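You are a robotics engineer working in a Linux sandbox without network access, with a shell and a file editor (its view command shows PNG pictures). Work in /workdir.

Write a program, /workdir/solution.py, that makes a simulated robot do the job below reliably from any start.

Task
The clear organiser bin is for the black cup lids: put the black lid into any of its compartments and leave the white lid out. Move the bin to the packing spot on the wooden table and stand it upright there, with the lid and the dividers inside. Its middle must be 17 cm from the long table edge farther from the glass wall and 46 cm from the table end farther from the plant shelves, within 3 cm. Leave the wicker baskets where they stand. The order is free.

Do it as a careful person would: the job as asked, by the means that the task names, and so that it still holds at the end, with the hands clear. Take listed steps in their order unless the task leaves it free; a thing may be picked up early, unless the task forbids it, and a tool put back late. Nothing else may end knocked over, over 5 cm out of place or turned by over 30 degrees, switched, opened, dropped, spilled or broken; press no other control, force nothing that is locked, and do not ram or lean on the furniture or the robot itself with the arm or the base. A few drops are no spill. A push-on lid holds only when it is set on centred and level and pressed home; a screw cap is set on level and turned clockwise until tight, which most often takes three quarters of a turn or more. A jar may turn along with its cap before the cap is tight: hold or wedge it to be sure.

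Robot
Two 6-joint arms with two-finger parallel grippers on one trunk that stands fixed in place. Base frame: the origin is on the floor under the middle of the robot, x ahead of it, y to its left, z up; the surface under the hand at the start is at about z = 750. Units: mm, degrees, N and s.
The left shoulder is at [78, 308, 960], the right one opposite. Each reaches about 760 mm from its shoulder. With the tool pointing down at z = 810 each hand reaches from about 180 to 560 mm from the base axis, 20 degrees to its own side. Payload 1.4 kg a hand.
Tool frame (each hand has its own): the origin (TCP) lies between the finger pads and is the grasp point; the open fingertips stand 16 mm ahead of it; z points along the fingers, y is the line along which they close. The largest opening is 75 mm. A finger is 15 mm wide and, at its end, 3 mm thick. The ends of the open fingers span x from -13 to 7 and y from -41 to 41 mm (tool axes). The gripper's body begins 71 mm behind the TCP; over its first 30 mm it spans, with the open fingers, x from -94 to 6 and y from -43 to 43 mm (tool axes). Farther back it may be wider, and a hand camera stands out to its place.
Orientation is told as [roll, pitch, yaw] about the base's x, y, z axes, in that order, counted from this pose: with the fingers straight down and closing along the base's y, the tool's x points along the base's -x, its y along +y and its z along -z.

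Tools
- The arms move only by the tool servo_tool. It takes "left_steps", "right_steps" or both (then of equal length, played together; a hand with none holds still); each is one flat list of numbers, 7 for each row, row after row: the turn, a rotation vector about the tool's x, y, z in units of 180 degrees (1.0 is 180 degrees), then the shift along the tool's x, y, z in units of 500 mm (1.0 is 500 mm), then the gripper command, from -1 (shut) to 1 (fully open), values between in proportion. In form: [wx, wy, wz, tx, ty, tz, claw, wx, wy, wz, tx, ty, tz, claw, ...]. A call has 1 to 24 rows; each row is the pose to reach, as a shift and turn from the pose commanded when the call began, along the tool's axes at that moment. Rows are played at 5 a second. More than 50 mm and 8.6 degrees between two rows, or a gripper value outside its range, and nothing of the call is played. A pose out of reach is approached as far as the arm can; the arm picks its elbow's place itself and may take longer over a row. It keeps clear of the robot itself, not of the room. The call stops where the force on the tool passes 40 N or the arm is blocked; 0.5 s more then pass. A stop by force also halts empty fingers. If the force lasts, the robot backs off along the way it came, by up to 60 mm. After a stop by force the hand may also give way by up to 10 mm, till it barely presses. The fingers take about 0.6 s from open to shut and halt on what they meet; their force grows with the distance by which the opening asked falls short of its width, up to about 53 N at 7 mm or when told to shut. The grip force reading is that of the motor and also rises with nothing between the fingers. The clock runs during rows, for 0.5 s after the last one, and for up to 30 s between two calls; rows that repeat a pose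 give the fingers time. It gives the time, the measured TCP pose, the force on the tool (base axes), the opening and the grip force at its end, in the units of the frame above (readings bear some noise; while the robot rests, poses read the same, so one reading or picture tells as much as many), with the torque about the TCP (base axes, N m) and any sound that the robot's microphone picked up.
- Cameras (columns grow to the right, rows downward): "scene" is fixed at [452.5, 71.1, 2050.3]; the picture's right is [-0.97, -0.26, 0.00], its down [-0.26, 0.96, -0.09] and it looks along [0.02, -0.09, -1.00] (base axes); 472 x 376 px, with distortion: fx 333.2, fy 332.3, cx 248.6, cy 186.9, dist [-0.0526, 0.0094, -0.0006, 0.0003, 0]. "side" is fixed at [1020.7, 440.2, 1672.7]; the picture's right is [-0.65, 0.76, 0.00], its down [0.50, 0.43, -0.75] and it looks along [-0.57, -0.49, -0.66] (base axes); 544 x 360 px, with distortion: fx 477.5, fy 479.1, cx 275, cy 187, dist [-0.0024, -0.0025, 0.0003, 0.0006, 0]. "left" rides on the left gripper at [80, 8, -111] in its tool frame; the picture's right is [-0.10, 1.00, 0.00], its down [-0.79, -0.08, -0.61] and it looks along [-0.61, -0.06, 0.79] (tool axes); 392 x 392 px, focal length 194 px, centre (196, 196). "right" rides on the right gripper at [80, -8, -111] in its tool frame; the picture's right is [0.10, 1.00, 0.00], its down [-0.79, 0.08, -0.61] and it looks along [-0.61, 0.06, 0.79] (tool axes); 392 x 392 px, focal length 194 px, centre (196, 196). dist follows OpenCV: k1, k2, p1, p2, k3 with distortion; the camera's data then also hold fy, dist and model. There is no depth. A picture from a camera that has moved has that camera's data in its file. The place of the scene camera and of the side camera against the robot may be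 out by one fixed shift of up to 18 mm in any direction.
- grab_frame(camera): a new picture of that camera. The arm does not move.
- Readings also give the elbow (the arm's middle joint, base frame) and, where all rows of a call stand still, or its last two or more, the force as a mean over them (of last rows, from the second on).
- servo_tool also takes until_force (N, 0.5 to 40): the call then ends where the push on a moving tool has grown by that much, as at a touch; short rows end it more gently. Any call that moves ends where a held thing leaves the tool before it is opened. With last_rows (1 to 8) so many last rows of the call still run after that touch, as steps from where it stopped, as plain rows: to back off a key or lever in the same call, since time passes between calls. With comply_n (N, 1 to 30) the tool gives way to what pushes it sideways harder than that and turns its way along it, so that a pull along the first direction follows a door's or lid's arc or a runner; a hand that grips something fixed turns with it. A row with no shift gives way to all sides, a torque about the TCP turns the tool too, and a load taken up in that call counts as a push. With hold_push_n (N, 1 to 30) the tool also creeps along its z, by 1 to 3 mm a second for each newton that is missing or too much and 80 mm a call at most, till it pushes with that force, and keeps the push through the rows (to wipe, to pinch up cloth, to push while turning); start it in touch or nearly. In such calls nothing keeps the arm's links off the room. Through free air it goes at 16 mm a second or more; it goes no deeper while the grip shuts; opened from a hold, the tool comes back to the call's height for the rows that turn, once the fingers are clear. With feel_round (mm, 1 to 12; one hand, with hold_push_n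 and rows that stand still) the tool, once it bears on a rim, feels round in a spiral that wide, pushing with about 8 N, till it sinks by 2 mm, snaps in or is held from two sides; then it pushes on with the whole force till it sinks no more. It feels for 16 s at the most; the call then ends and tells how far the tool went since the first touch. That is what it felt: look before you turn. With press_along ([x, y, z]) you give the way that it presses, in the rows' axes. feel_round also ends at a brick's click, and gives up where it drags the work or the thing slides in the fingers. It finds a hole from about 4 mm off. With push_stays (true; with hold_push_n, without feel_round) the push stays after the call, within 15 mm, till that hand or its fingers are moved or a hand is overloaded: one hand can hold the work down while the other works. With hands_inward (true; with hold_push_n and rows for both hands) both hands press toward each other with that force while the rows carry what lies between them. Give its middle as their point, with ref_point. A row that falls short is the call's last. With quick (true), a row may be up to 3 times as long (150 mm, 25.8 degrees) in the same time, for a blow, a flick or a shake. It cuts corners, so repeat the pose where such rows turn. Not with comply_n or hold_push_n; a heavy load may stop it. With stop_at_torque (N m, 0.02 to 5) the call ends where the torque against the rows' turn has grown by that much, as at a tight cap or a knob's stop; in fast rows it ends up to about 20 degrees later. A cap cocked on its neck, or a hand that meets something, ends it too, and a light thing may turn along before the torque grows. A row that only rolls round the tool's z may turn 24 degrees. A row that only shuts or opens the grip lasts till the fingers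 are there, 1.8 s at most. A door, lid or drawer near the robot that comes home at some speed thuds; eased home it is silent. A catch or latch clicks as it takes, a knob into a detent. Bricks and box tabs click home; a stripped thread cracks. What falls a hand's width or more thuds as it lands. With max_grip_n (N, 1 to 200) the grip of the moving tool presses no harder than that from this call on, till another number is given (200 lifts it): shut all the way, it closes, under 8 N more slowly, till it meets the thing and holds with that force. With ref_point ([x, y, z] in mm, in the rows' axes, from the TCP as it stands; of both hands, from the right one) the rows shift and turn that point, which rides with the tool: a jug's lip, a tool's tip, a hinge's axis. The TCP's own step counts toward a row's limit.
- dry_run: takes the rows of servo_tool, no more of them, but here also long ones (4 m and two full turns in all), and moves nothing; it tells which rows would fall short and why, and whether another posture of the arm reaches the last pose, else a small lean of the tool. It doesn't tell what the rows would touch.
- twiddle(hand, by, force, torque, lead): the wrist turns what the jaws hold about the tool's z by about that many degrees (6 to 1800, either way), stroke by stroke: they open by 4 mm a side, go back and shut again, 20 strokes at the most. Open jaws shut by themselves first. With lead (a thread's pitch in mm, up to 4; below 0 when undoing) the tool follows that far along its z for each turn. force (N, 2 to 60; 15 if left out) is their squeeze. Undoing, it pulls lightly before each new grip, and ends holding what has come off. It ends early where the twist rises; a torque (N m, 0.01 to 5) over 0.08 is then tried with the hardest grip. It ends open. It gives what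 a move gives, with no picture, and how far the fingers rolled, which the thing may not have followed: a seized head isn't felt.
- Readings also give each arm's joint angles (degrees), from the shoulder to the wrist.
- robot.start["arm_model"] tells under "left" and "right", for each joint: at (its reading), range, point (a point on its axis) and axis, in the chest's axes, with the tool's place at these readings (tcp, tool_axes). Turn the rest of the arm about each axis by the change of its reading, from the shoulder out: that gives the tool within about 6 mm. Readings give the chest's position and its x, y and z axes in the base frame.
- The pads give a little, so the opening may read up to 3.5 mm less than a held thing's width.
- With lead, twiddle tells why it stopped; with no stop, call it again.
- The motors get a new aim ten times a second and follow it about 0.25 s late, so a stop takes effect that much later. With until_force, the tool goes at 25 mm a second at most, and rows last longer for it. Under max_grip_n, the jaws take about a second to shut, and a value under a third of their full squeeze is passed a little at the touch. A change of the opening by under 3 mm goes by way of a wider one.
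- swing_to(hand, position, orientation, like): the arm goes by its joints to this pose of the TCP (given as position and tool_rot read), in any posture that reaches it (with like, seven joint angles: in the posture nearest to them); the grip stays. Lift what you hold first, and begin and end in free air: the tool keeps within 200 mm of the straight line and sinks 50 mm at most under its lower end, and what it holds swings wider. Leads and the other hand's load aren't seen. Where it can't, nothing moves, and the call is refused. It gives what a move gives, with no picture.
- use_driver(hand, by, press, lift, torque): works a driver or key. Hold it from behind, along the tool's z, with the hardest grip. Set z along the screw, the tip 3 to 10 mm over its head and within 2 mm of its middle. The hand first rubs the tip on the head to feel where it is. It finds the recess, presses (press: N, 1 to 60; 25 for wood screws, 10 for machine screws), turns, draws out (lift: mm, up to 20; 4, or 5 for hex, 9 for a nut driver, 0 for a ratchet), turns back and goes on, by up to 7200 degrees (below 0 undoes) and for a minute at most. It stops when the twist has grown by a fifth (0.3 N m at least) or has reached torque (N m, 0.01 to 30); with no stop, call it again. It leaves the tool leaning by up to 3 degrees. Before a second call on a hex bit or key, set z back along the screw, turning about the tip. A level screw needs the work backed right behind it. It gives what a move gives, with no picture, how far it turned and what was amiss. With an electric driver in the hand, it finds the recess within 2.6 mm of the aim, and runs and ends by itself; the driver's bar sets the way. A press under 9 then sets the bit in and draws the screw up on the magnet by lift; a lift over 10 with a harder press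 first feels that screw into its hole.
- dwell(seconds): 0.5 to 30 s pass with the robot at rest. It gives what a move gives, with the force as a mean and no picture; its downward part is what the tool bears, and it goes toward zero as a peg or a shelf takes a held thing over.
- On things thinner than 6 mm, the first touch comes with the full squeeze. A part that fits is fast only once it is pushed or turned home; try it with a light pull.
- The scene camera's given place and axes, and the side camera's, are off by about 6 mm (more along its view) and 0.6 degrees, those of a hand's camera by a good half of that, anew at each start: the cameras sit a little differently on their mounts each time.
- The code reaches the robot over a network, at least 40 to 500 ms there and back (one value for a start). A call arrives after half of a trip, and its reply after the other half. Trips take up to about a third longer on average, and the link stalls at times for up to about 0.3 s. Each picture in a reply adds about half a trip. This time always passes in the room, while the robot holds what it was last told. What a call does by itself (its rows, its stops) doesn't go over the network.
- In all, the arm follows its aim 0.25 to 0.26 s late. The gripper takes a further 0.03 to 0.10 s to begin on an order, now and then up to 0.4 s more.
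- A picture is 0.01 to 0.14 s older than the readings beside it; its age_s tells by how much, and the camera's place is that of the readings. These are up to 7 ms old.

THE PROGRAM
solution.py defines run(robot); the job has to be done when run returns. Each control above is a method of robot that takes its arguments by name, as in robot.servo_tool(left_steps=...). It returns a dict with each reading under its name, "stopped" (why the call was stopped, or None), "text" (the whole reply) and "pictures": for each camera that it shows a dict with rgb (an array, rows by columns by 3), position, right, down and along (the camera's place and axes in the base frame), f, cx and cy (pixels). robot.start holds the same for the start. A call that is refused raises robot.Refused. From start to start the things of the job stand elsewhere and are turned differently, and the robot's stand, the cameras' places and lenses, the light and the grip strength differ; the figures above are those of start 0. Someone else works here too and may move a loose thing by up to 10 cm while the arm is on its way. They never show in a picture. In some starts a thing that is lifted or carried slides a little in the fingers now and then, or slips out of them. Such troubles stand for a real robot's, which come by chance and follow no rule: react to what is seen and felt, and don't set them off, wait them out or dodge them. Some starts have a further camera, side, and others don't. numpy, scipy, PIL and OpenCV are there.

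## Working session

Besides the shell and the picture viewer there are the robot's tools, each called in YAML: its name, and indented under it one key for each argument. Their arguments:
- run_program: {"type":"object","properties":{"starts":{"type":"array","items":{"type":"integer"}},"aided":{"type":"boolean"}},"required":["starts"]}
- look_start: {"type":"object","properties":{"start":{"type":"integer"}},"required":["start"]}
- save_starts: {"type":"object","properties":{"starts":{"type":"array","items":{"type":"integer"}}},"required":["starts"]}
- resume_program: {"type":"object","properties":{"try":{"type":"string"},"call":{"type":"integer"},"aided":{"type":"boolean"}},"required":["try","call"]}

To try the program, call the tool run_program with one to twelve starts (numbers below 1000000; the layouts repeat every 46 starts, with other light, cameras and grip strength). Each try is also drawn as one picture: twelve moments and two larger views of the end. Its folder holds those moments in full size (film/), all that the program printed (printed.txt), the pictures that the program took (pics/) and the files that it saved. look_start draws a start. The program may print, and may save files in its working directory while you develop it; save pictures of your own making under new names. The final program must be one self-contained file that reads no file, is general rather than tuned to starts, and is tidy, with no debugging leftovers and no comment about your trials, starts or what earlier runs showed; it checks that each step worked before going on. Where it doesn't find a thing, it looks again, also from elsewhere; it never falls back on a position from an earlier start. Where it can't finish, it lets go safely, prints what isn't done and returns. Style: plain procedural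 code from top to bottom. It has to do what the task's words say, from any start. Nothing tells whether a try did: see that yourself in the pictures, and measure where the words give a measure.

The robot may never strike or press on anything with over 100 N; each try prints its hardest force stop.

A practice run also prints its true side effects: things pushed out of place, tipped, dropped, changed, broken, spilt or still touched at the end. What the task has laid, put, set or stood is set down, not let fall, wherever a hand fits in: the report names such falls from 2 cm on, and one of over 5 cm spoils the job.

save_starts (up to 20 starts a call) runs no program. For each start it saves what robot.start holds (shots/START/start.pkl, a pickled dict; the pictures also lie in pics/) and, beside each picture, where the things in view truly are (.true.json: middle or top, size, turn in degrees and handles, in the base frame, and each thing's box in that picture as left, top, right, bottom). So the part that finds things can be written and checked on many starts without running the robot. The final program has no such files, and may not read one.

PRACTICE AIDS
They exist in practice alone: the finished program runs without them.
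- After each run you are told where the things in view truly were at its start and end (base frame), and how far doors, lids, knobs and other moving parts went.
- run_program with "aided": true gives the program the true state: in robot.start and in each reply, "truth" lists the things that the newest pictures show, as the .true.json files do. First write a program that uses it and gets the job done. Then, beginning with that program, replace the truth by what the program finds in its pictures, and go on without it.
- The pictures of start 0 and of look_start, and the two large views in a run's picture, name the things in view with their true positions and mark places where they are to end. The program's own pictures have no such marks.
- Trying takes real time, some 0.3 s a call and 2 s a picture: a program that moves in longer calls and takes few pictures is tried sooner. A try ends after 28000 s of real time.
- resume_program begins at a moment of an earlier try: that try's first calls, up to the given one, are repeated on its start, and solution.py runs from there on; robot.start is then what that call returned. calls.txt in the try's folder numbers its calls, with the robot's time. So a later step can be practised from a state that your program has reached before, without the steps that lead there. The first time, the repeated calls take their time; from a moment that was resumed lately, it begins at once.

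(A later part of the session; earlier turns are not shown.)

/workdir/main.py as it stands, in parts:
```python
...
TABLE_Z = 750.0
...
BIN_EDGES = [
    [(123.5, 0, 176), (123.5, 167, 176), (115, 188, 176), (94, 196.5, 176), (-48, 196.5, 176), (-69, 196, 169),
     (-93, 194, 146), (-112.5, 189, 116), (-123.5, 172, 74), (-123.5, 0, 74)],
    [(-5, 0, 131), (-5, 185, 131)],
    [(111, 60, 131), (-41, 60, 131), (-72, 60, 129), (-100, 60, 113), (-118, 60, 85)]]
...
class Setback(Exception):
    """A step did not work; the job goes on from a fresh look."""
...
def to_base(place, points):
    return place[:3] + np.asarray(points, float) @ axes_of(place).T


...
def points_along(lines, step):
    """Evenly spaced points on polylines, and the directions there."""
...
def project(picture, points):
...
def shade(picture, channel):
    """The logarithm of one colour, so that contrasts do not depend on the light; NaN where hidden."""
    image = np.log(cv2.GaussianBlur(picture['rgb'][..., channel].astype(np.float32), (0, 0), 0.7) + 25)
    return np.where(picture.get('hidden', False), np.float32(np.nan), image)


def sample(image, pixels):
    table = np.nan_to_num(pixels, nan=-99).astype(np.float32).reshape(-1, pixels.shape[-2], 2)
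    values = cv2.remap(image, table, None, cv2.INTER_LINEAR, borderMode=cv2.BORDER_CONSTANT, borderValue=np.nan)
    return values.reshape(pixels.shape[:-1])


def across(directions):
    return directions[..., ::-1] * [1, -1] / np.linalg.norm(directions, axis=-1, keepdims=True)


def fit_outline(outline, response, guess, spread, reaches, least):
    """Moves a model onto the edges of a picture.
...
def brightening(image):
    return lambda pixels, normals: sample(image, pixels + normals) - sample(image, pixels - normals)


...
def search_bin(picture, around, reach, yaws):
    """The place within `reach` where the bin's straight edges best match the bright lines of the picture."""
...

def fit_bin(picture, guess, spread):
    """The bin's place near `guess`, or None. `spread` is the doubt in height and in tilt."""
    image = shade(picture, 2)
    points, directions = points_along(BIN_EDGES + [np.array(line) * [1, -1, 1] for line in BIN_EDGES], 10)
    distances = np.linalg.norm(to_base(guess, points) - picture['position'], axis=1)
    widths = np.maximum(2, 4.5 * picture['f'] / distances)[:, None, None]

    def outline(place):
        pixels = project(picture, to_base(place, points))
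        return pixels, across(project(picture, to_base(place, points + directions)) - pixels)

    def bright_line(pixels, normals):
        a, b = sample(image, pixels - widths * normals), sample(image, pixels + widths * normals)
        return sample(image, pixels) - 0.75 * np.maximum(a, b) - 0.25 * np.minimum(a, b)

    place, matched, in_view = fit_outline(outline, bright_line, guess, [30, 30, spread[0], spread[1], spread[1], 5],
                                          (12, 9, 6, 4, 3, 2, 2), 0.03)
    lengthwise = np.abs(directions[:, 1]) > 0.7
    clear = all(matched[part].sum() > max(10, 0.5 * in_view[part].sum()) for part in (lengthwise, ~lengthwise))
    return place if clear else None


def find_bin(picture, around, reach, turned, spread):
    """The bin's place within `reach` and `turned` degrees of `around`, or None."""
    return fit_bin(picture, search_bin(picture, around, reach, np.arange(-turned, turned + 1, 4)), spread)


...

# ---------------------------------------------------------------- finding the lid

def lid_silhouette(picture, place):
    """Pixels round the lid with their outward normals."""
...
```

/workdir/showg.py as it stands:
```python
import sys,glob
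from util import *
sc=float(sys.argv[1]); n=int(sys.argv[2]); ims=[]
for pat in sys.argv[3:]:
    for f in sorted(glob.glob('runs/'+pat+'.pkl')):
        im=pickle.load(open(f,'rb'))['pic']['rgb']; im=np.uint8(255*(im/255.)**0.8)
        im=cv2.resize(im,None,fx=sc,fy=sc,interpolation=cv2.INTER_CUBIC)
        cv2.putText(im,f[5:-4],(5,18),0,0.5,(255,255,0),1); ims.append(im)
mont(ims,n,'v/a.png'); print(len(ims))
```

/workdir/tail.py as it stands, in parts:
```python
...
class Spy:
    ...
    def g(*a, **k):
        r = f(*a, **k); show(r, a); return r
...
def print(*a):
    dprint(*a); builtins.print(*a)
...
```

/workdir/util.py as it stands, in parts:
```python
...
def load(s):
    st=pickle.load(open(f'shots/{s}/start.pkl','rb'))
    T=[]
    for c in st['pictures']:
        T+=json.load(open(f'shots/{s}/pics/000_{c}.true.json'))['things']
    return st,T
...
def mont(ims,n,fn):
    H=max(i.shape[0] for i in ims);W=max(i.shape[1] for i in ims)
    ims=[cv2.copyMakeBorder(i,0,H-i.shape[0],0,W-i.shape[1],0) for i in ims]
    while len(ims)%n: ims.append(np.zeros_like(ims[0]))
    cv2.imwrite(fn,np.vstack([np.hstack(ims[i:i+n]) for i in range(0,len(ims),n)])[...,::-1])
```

```bash
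cd /workdir && python showg.py 1.2 4 '016_start0/g07[02]_left' '016_start1/g07[02]_left' '016_start9/g07[35]_left' '016_start12/g08[35]_left' '016_start29/g07[57]_left' '016_start6/g1[01][19]_left'
```

```text
13
```

View /workdir/v/a.png

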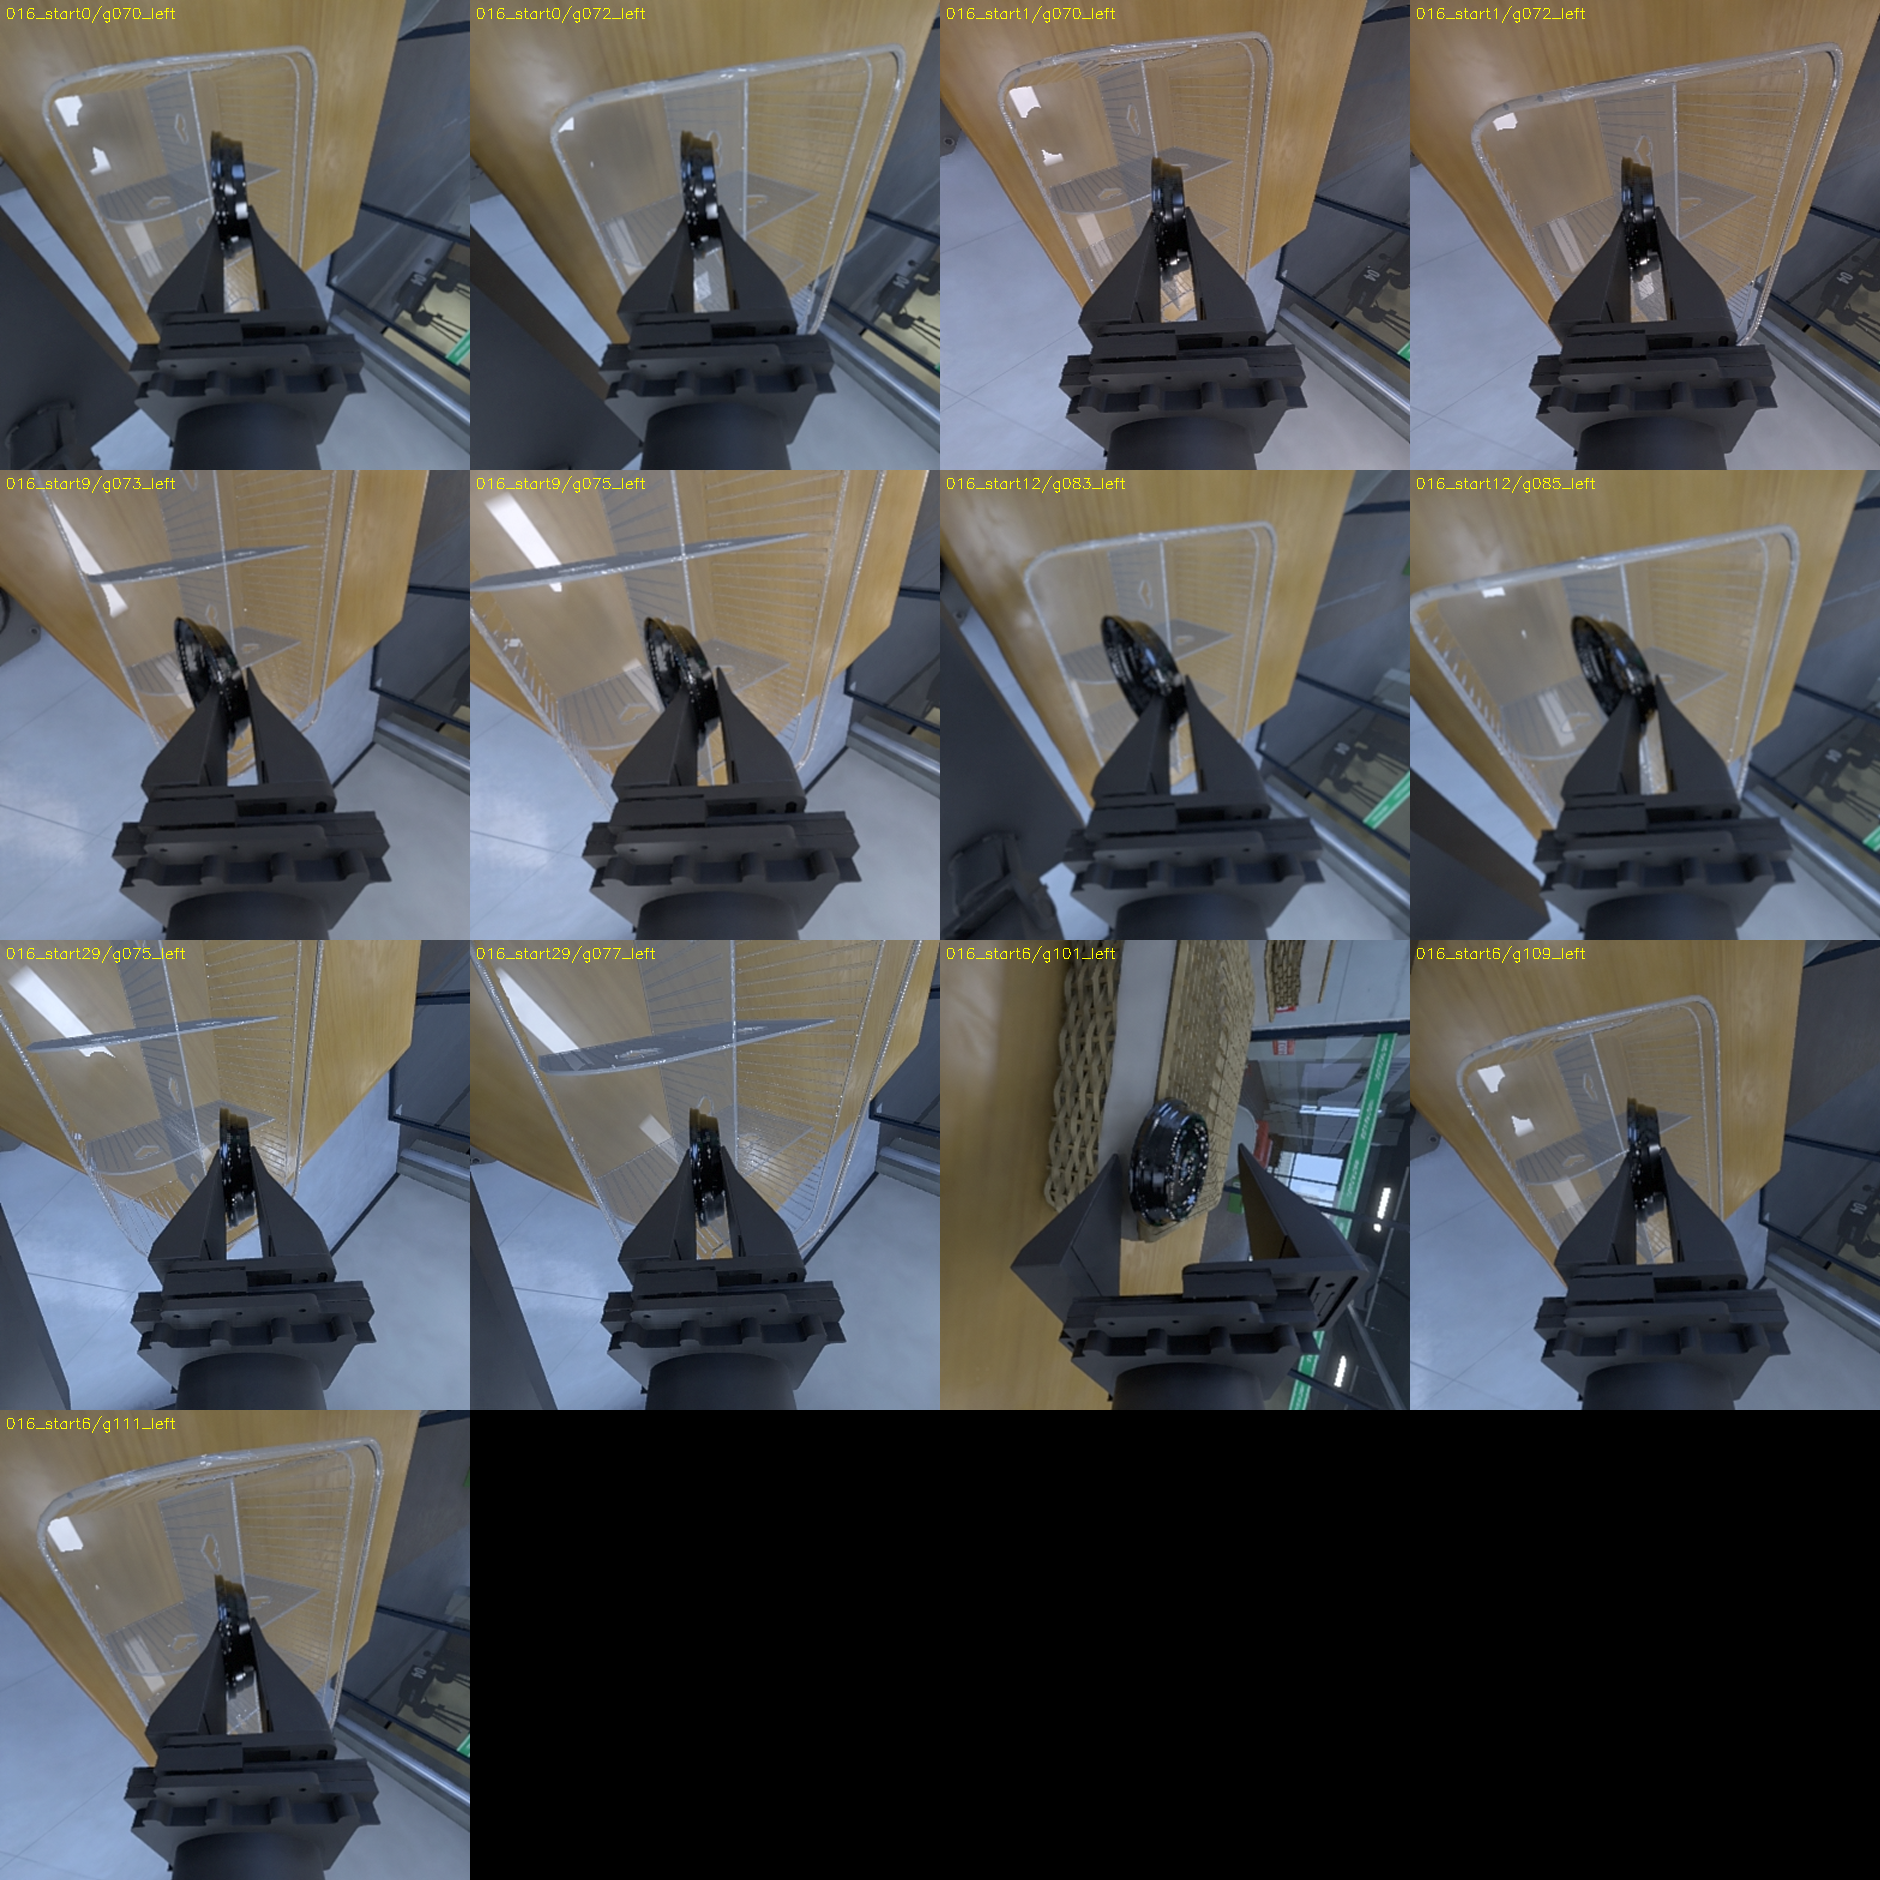

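```bash
cd /workdir && nproc && cat > sets.py <<'E'
import glob,pickle,re,os,numpy as np
def vec(s):
    s=s.strip()
    if s.startswith('None'): return None
    return np.array([float(x) for x in s.strip('[]').split()])
def items(name, runs='0*'):
    out=[]
    for d in sorted(glob.glob('runs/'+runs)):
        if not os.path.exists(d+'/log.txt'): continue
        seen={}
        for l in open(d+'/log.txt'):
            m=re.match(r'\s+(\d+) '+name+r' (None|\[[^\]]*\])',l)
            if m: seen[int(m.group(1))]=vec(m.group(2))
        for n,v in seen.items():
            for cam in ('left','right','scene'):
                f='%s/g%03d_%s.pkl'%(d,n,cam)
                if os.path.exists(f): out.append((f,cam,v))
    return out
def true_bin(g):
    t=g['truth'].get('clear organiser bin')
    return None if t is None else np.r_[t['centre'][:2],750,0,0,t['yaw']+90]
def true_lid(g):
    t=g['truth'].get('black')
    return None if t is None else np.r_[t['centre'][:2],t['centre'][2]-10,0,0,0]
E
cat > t53.py <<'E'
import sys,time
from sets import *
import main as M
from multiprocessing import Pool
np.set_printoptions(precision=1,suppress=True,linewidth=200)
def job(it):
    f,cam,v=it; g=pickle.load(open(f,'rb')); tb=true_bin(g)
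    if tb is None or 'hidden' not in g['pic']: return None
    rng=np.random.default_rng(0); res=[]; t0=time.time()
    for k in range(4):
        guess=tb+np.r_[rng.uniform(-25,25,2),0,0,0,rng.uniform(-2,2)]
        res.append(M.find_bin(g['pic'],guess,60,12,(15,4)))
    return f,tb,res,(time.time()-t0)/4
if __name__=='__main__':
    its=[i for i in items('fit_bin') if i[1]!='scene']
    with Pool(4) as p: R=[r for r in p.map(job,its) if r]
    bad=0
    for f,tb,res,t in R:
        ok=[r for r in res if r is not None]
        spread=np.ptp(ok,axis=0)[:3].max() if ok else 99
        if len(ok)<4 or spread>6: bad+=1; print(f,len(ok),round(spread,1),[ (r-tb).round() for r in ok][:4])
    print(len(R),bad,np.mean([r[3] for r in R]))
E
OMP_NUM_THREADS=1 python t53.py
```

```text
2
runs/010_start29/g012_right.pkl 3 0.1 [array([-3., -1.,  9., -1.,  0.,  2.]), array([-3., -1.,  9., -1.,  0.,  2.]), array([-3., -1.,  9., -1.,  0.,  2.])]
runs/010_start3/g009_right.pkl 1 0.0 [array([ -7.,  -2., -14.,   1.,   3.,  -3.])]
runs/010_start3/g015_right.pkl 3 0.6 [array([  0., -26.,  -3.,  -1.,  -3.,  -3.]), array([  0., -26.,  -3.,  -1.,  -3.,  -3.]), array([  0., -27.,  -3.,  -1.,  -3.,  -3.])]
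runs/014_start0/g012_right.pkl 3 0.2 [array([-5., -9., -4., -1.,  0., -3.]), array([-5., -9., -3., -1.,  0., -3.]), array([-5., -9., -4., -1.,  0., -3.])]
runs/014_start12/g067_left.pkl 1 0.0 [array([-39.,  10.,  -9.,   1.,   1.,  -1.])]
runs/014_start29/g012_right.pkl 2 0.2 [array([-3., -1.,  9., -1.,  0.,  2.]), array([-3., -1.,  9., -1.,  0.,  2.])]
runs/014_start3/g009_right.pkl 1 0.0 [array([ -6.,  -2., -14.,   1.,   3.,  -3.])]
runs/014_start3/g015_right.pkl 1 0.0 [array([ -9., -35.,   3.,  -4.,   4.,  -4.])]
runs/016_start0/g017_right.pkl 3 0.2 [array([-5., -9., -4., -1.,  0., -3.]), array([-5., -9., -4., -1.,  0., -3.]), array([-5., -9., -4., -1.,  0., -3.])]
runs/016_start12/g067_left.pkl 2 0.0 [array([-8., 15., -8.,  2.,  3., -1.]), array([-8., 15., -8.,  2.,  3., -1.])]
runs/016_start12/g075_left.pkl 2 0.1 [array([-8., 15., -7.,  2.,  3., -1.]), array([-8., 15., -7.,  2.,  3., -1.])]
runs/016_start12/g085_left.pkl 4 50.6 [array([-57.,  15.,   5.,   2.,   5.,  -1.]), array([-57.,  14.,   5.,   2.,   5.,  -1.]), array([-57.,  14.,   5.,   1.,   5.,  -1.]), array([-6., 12., -4.,  1.,  3., -1.])]
runs/016_start3/g014_right.pkl 1 0.0 [array([ -7.,  -1., -14.,   1.,   3.,  -3.])]
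runs/016_start3/g022_right.pkl 1 0.0 [array([  0., -26.,  -4.,  -1.,  -3.,  -3.])]
runs/016_start32/g070_left.pkl 0 99 []
runs/016_start6/g111_left.pkl 2 0.0 [array([ -2., -28.,   7.,  -7.,  -3.,   3.]), array([ -2., -28.,   7.,  -7.,  -3.,   3.])]
65 16 0.5186306540782635
```

```bash
cd /workdir && python - <<'E'
s=open('main.py').read()
a=s.index('def fit_bin('); b=s.index('# ---------------------------------------------------------------- finding the lid')
s=s[:a]+'''def fit_bin(picture, guesses, spread):
    """The best match of the bin's edges near any of these places, or None. `spread` is the doubt in height and tilt."""
    image = shade(picture, 2)
    points, directions = points_along(BIN_EDGES + [np.array(line) * [1, -1, 1] for line in BIN_EDGES], 10)
    lengthwise = np.abs(directions[:, 1]) > 0.7
    distances = np.linalg.norm(to_base(np.mean(guesses, 0), points) - picture['position'], axis=1)
    widths = np.maximum(2, 4.5 * picture['f'] / distances)[:, None, None]

    def outline(place):
        pixels = project(picture, to_base(place, points))
        return pixels, across(project(picture, to_base(place, points + directions)) - pixels)

    def bright_line(pixels, normals):
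        a, b = sample(image, pixels - widths * normals), sample(image, pixels + widths * normals)
        return sample(image, pixels) - 0.75 * np.maximum(a, b) - 0.25 * np.minimum(a, b)

    best, box = 0, None
    for guess in guesses:
        place, matched, in_view = fit_outline(outline, bright_line, guess, [30, 30, spread[0], spread[1], spread[1], 5],
                                              (12, 9, 6, 4, 3, 2, 2), 0.03)
        clear = all(matched[part].sum() > max(10, 0.5 * in_view[part].sum()) for part in (lengthwise, ~lengthwise))
        if clear and matched.sum() > best:
            best, box = matched.sum(), place
    return box


def find_bin(picture, around, reach, turned, doubt_in_height=4):
    """The bin's place in a picture of the scene camera, within `reach` and `turned` degrees of `around`, or None."""
    upright = np.r_[around[:2], TABLE_Z, 0, 0, around[5]]
    return fit_bin(picture, [search_bin(picture, upright, reach, np.arange(-turned, turned + 1, 4))], (doubt_in_height, 0.3))


def places_round(place, reach, step):
    offsets = np.arange(-reach, reach + 1, step)
    return [np.r_[to_base(place, [x, y, 0]), place[3:]] for x in offsets for y in offsets]


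def bin_from_hand(picture, box, reach):
    """The bin's place as the readings of this picture's arm have it, their errors included."""
    seen = fit_bin(picture, places_round(box, reach, 20), (12, 3))
    if seen is None:
        raise Setback('the hand does not see the bin where it was')
    return seen


'''+s[b:]
open('main.py','w').write(s)
E
cat > t53.py <<'E'
import sys,time
from sets import *
import main as M
from multiprocessing import Pool
np.set_printoptions(precision=1,suppress=True,linewidth=200)
def job(it):
    f,cam,v=it; g=pickle.load(open(f,'rb')); tb=true_bin(g)
    if tb is None or 'hidden' not in g['pic']: return None
    rng=np.random.default_rng(0); res=[]; t0=time.time()
    for k in range(3):
        guess=tb+np.r_[rng.uniform(-25,25,2),0,0,0,rng.uniform(-2,2)]
        try: res.append(M.bin_from_hand(g['pic'],guess,40))
        except M.Setback: res.append(None)
    return f,tb,res,(time.time()-t0)/3
if __name__=='__main__':
    its=[i for i in items('fit_bin') if i[1]!='scene']
    with Pool(2) as p: R=[r for r in p.map(job,its) if r]
    bad=0
    for f,tb,res,t in R:
        ok=[r for r in res if r is not None]
        spread=np.ptp(ok,axis=0)[:3].max() if ok else 99
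        if len(ok)<3 or spread>4: bad+=1; print(f,len(ok),round(spread,1),[ (r-tb).round() for r in ok][:4])
    print(len(R),bad,np.mean([r[3] for r in R]))
E
OMP_NUM_THREADS=1 python t53.py
```

```text
runs/010_start3/g015_right.pkl 3 10.0 [array([ -2., -17.,  -6.,  -1.,  -1.,  -3.]), array([  0., -26.,  -3.,  -1.,  -3.,  -3.]), array([ -0., -16.,  -5.,  -1.,  -2.,  -3.])]
runs/016_start3/g022_right.pkl 3 6.8 [array([ -6., -17., -10.,  -1.,   3.,  -3.]), array([  0., -16.,  -4.,  -1.,  -3.,  -3.]), array([ -0., -16.,  -5.,  -1.,  -2.,  -3.])]
runs/016_start32/g070_left.pkl 3 7.3 [array([16.,  6.,  6.,  1., -0.,  2.]), array([15.,  6.,  6.,  1., -0.,  2.]), array([ 8.,  6.,  8.,  0., -1.,  0.])]
runs/016_start6/g111_left.pkl 1 0.0 [array([-40., -29.,   2.,   2.,   0.,   4.])]
65 4 0.7768860596876876
```

```bash
cd /workdir && cat > t54.py <<'E'
import sys,cv2
from sets import *
from util import mont
import main as M
np.set_printoptions(precision=1,suppress=True,linewidth=200)
def overlay(pic,place,sc=2.2):
    im=np.uint8(255*(pic['rgb']/255.)**0.8); im=cv2.resize(im,None,fx=sc,fy=sc,interpolation=cv2.INTER_CUBIC)
    if place is not None:
        pts,_=M.points_along(M.BIN_EDGES+[np.array(l)*[1,-1,1] for l in M.BIN_EDGES],10)
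        for u in M.project(pic,M.to_base(place,pts)):
            if np.isfinite(u).all() and np.abs(u).max()<2000: cv2.circle(im,tuple(np.int32((u+.5)*sc)),1,(255,0,0),-1)
    return im
if __name__=='__main__':
  ims=[]
  for f in sys.argv[1:]:
    g=pickle.load(open('runs/'+f+'.pkl','rb')); tb=true_bin(g)
    r=M.fit_bin(g['pic'],M.places_round(tb,40,20),(12,3)); print(f, r-tb if r is not None else None)
    ims.append(overlay(g['pic'],r))
  mont(ims,2,'v/a.png')
E
python t54.py 016_start3/g022_right 016_start32/g070_left 016_start6/g111_left 016_start6/g109_left
```

```text
016_start3/g022_right [ -0.2 -25.2  -3.8  -0.4  -2.8  -3.4]
016_start32/g070_left [ 8.4  5.6  8.3  0.2 -1.1  0.1]
016_start6/g111_left [ -1.9 -27.8   6.7  -7.3  -2.5   3. ]
016_start6/g109_left [  2.6 -30.6   8.6  -6.5  -2.5   2.8]
```

View /workdir/v/a.png

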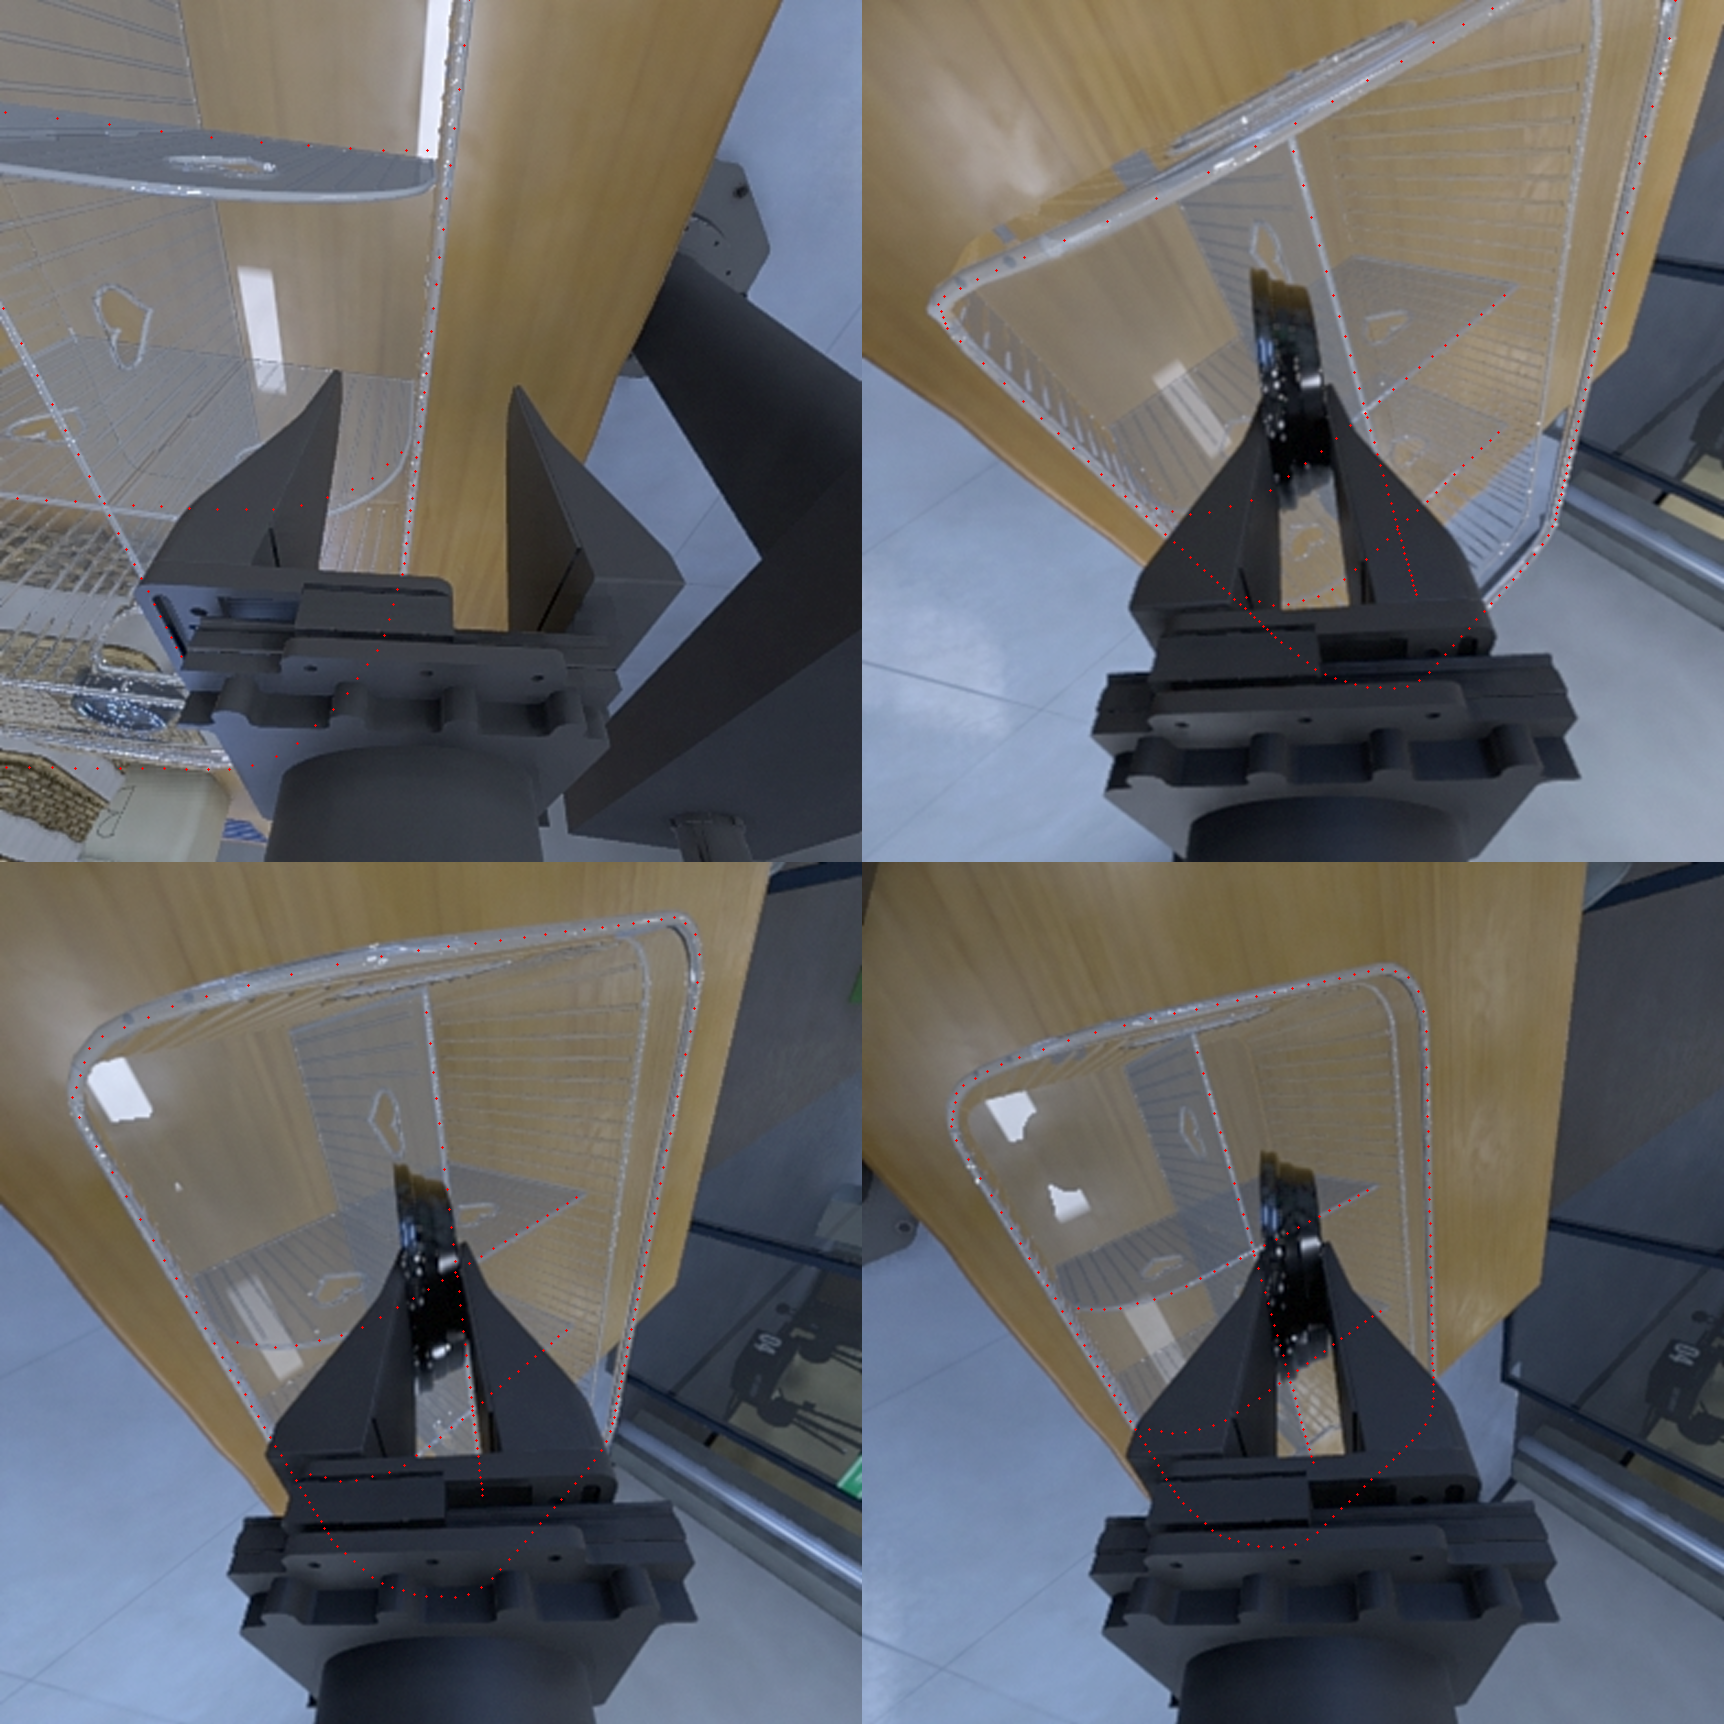

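```bash
cd /workdir && cat > t55.py <<'E'
import sys,time,cv2
from sets import *
from util import mont
import main as M
from multiprocessing import Pool
np.set_printoptions(precision=1,suppress=True,linewidth=200)
def shade_v(p,k,fl):
    rgb=p['rgb'].astype(np.float32); x=rgb[...,0]+k*np.maximum(rgb[...,0]-rgb[...,2],0)
    x=cv2.morphologyEx(x,cv2.MORPH_OPEN,np.ones((3,3)))
    return M.shade(dict(p,rgb=(x+fl)[...,None]),0)
def fit(p,image,guesses,spread,least,reaches):
    best,lid=0,None
    for g in guesses:
        place,m,v=M.fit_outline(lambda values:M.lid_silhouette(p,values),M.brightening(image),g,[*spread,spread[-1],0.01],reaches,least)
        if m.sum()>max(best,16,0.45*v.sum()): best,lid=m.sum(),np.r_[place,m.sum()/v.sum()]
    return lid
VAR={'old':(0,0,0,0.1,(16,12,8,5,3,2,2)),'w2f50':(2,50,0,0.07,(16,12,8,5,3,2,2)),'w2f50m':(2,50,12,0.07,(12,8,5,3,2,2)),'w1f25m':(1,25,12,0.08,(12,8,5,3,2,2)),'w0m':(0,0,12,0.1,(12,8,5,3,2,2))}
def job(it):
    f,cam,v=it; g=pickle.load(open(f,'rb')); p=g['pic']
    if 'hidden' not in p: return None
    if v is None: return None
    out={}
    for name,(k,fl,reach,least,reaches) in VAR.items():
        rng=np.random.default_rng(0); res=[]; image=shade_v(p,k,fl)
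        for j in range(4):
            guess=v+np.r_[rng.uniform(-14,14,2),rng.uniform(-8,8),0,0,0]
            res.append(fit(p,image,M.places_round(guess,reach,12),(10,10,10,2),least,reaches))
        out[name]=res
    return f,v,out
if __name__=='__main__':
    its=[i for i in items('fit_lid','01[46]*') if i[1]=='left']
    with Pool(2) as p: R=[r for r in p.map(job,its) if r]
    pickle.dump(R,open('v/r55.pkl','wb'))
    for name in VAR:
        fails=0;sp=[];sh=[];d=[]
        for f,v,out in R:
            ok=np.array([r for r in out[name] if r is not None]); fails+=4-len(ok)
            if len(ok)>1: sp.append(np.ptp(ok,axis=0)[:3].max()); sh.append(ok[:,6].mean()); d.append(ok[:,:3].mean(0)-v[:3])
        sp=np.array(sp); print(name,len(R),'fails',fails,'spread>3',(sp>3).sum(),'>6',(sp>6).sum(),'median',np.median(sp).round(2),'share',np.percentile(sh,[0,5,50]).round(2)*100,'shift',np.mean(d,0),np.std(d,0))
E
time OMP_NUM_THREADS=1 python t55.py
```

```text
old 173 fails 56 spread>3 53 >6 42 median 1.34 share [56. 70. 88.] shift [ 0.5  0.2 -1. ] [1.1 0.6 2. ]
w2f50 173 fails 37 spread>3 32 >6 22 median 1.1 share [58. 79. 94.] shift [0.  0.2 0. ] [0.7 0.6 1.3]
w2f50m 173 fails 0 spread>3 7 >6 6 median 0.58 share [75. 86. 97.] shift [-0.1  0.1  0.4] [0.8 0.9 0.8]
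w1f25m 173 fails 0 spread>3 11 >6 6 median 0.67 share [75. 82. 95.] shift [0.1 0.1 0.2] [1.5 1.1 0.8]
w0m 173 fails 0 spread>3 23 >6 15 median 0.74 share [71. 78. 92.] shift [ 0.3  0.1 -0.1] [1.6 1.1 0.7]
real	5m8.120s
user	9m52.755s
sys	0m0.835s
```

```bash
cd /workdir && cat > t56.py <<'E'
from t55 import *
R=pickle.load(open('v/r55.pkl','rb')); ims=[]
for f,v,out in R:
    ok=np.array(out['w2f50m'])
    if np.ptp(ok,axis=0)[:3].max()>3:
        print(f); print(np.c_[ok[:,:3]-v[:3],ok[:,6]*100])
        p=pickle.load(open(f,'rb'))['pic']; sc=3
        im=cv2.resize(np.uint8(255*(p['rgb']/255.)**0.8),None,fx=sc,fy=sc,interpolation=cv2.INTER_CUBIC)
        for r,c in zip(ok,[(255,0,0),(0,255,0),(0,255,255),(255,255,0)]):
            px=M.lid_silhouette(p,r[:6])[0]
            for u in px: cv2.circle(im,tuple(np.int32((u+.5)*sc)),1,c,-1)
        c=np.int32(px.mean(0)*sc); ims.append(im[max(0,c[1]-230):c[1]+230,max(0,c[0]-230):c[0]+230])
mont(ims,4,'v/a.png')
E
python t56.py
```

```text
runs/014_start12/g038_left.pkl
[[-1.   1.1  4.4 89.2]
 [-0.9  1.1  4.7 89.2]
 [ 0.8 -0.5 -2.  68.9]
 [ 0.2 -0.1 -1.2 64.4]]
runs/014_start12/g040_left.pkl
[[-1.5  1.5  5.4 86.8]
 [-1.6  1.6  5.8 92.1]
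 [-0.   0.2  0.2 71.1]
 [-0.   0.2  0.2 68.9]]
runs/014_start12/g051_left.pkl
[[ 6.  -0.8 -4.8 80. ]
 [-1.7  1.   1.4 81.5]
 [ 0.4  0.3 -0.2 81.5]
 [ 4.6 -0.5 -3.7 81.5]]
runs/014_start12/g057_left.pkl
[[13.1 -7.4 -3.2 77.8]
 [-1.1  0.9  0.9 87.1]
 [12.1 -6.5 -2.6 81.9]
 [ 0.1  0.4  0.4 88.7]]
runs/014_start29/g074_left.pkl
[[ 0.9  3.9 -1.7 82.8]
 [ 3.7 10.6 -3.4 94.9]
 [ 3.9 11.6 -3.9 95. ]
 [ 4.2 12.  -4.  95. ]]
runs/016_start12/g053_left.pkl
[[ 1.2  0.6 -0.6 90.8]
 [-4.3  0.7  4.  78.5]
 [ 3.9  0.7 -1.9 82.1]
 [ 6.3 -0.2 -3.5 80.6]]
runs/016_start12/g055_left.pkl
[[ 2.9 -2.5 -1.3 93.1]
 [-3.2  2.3  1.6 93.1]
 [-3.4  2.2  1.6 91.7]
 [-1.5  1.3  0.8 91.7]]
```

View /workdir/v/a.png

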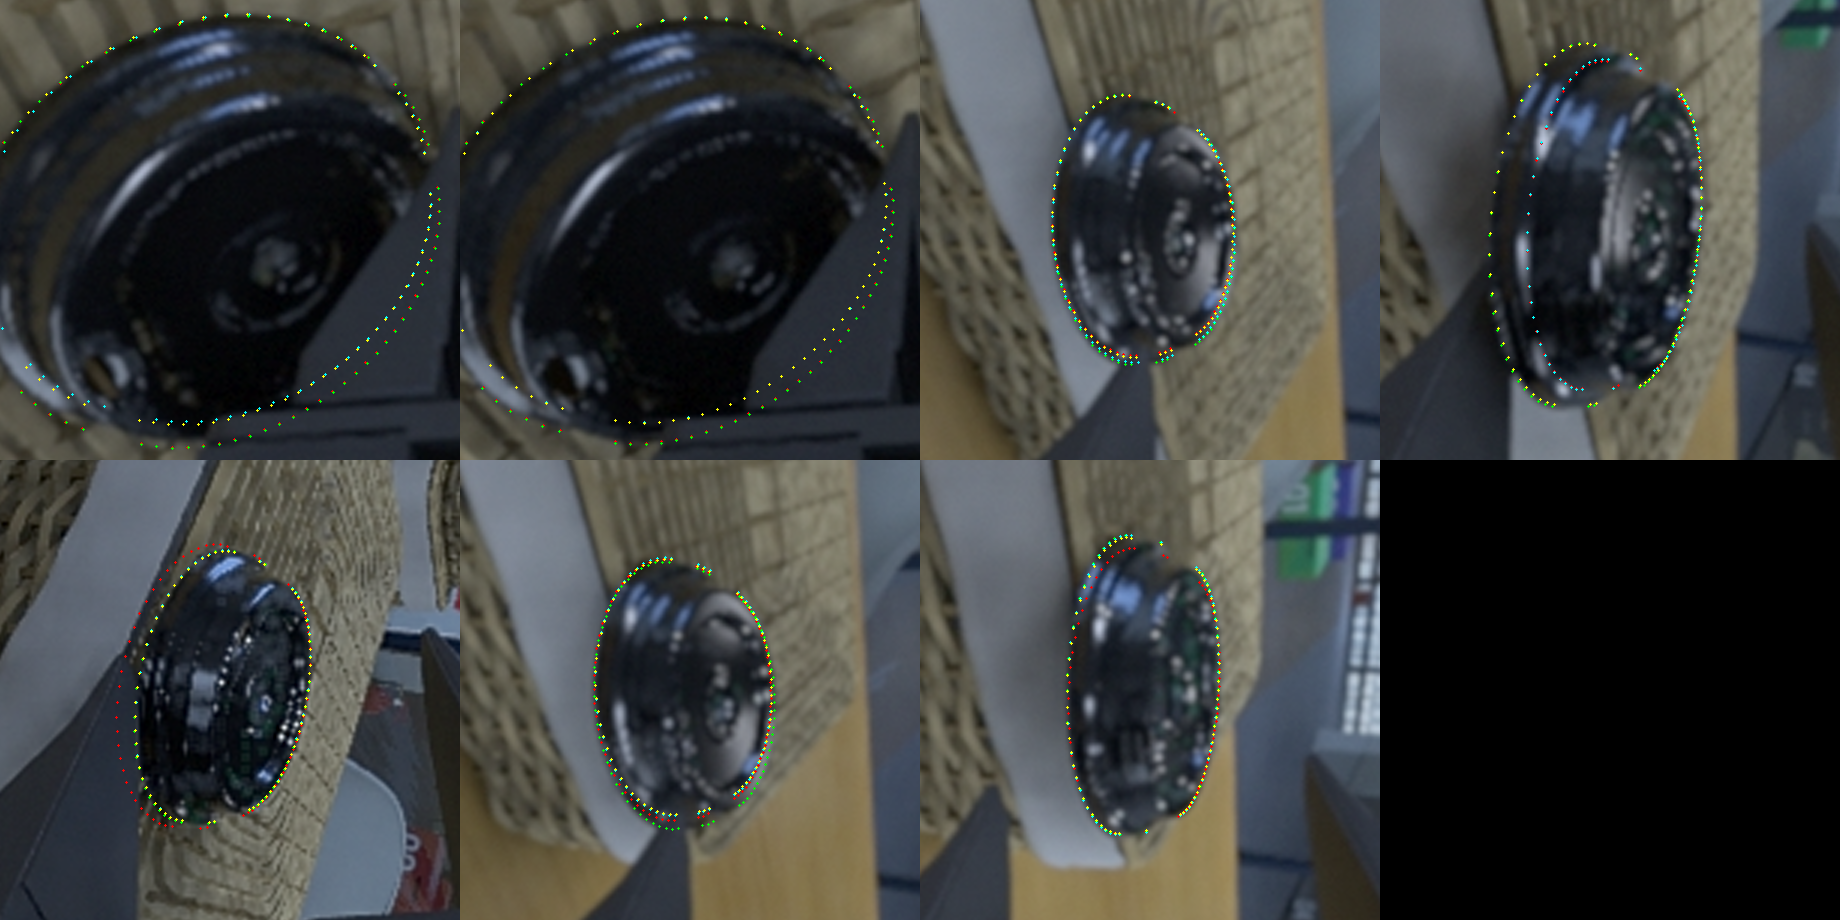

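```bash
cd /workdir && ls runs/016_start29/film runs/016_start29/pics | head -70; grep -n "stand_in_bin" runs/016_start29/log.txt; python showg.py 2.2 2 '016_start29/g0[23][0-9]_scene' 
```

```text
runs/016_start29/film:
00_0s.png
01_10s.png
02_16s.png
03_30s.png
04_36s.png
05_40s.png
06_52s.png
07_66s.png
08_77s.png
09_89s.png
10_110s.png
11_123s.png

runs/016_start29/pics:
000_left.json
000_left.png
000_right.json
000_right.png
000_scene.json
000_scene.png
000_side.json
000_side.png
005_scene.json
005_scene.png
011_scene.json
011_scene.png
012_scene.json
012_scene.png
013_scene.json
013_scene.png
017_right.json
017_right.png
019_right.json
019_right.png
023_scene.json
023_scene.png
027_scene.json
027_scene.png
030_scene.json
030_scene.png
033_scene.json
033_scene.png
043_scene.json
043_scene.png
047_left.json
047_left.png
050_left.json
050_left.png
053_left.json
053_left.png
055_left.json
055_left.png
057_left.json
057_left.png
059_left.json
059_left.png
065_left.json
065_left.png
069_left.json
069_left.png
071_left.json
071_left.png
074_left.json
074_left.png
076_left.json
076_left.png
088_left.json
088_left.png
090_left.json
111:    70 stand_in_bin [312.5 261.7 754.7  -0.    0.   16.3]
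113:    71 stand_in_bin [313.9 252.9 754.7  -0.    0.    1.3]
114:    71 stand_in_bin [312.9 244.1 754.7  -0.    0.  -13.7]
115:    71 stand_in_bin [308.9 269.8 754.7  -0.    0.   31.3]
117:    72 stand_in_bin [309.7 235.8 754.7  -0.    0.  -28.7]
118:    72 stand_in_bin [346.8 144.7 754.7  -0.    0.   16.3]
123:    75 stand_in_bin [324.1 142.7 757.5   0.4  -0.2  15.3]
131:    77 stand_in_bin [325.7 130.6 758.1   0.2  -0.3  15.1]
5
```

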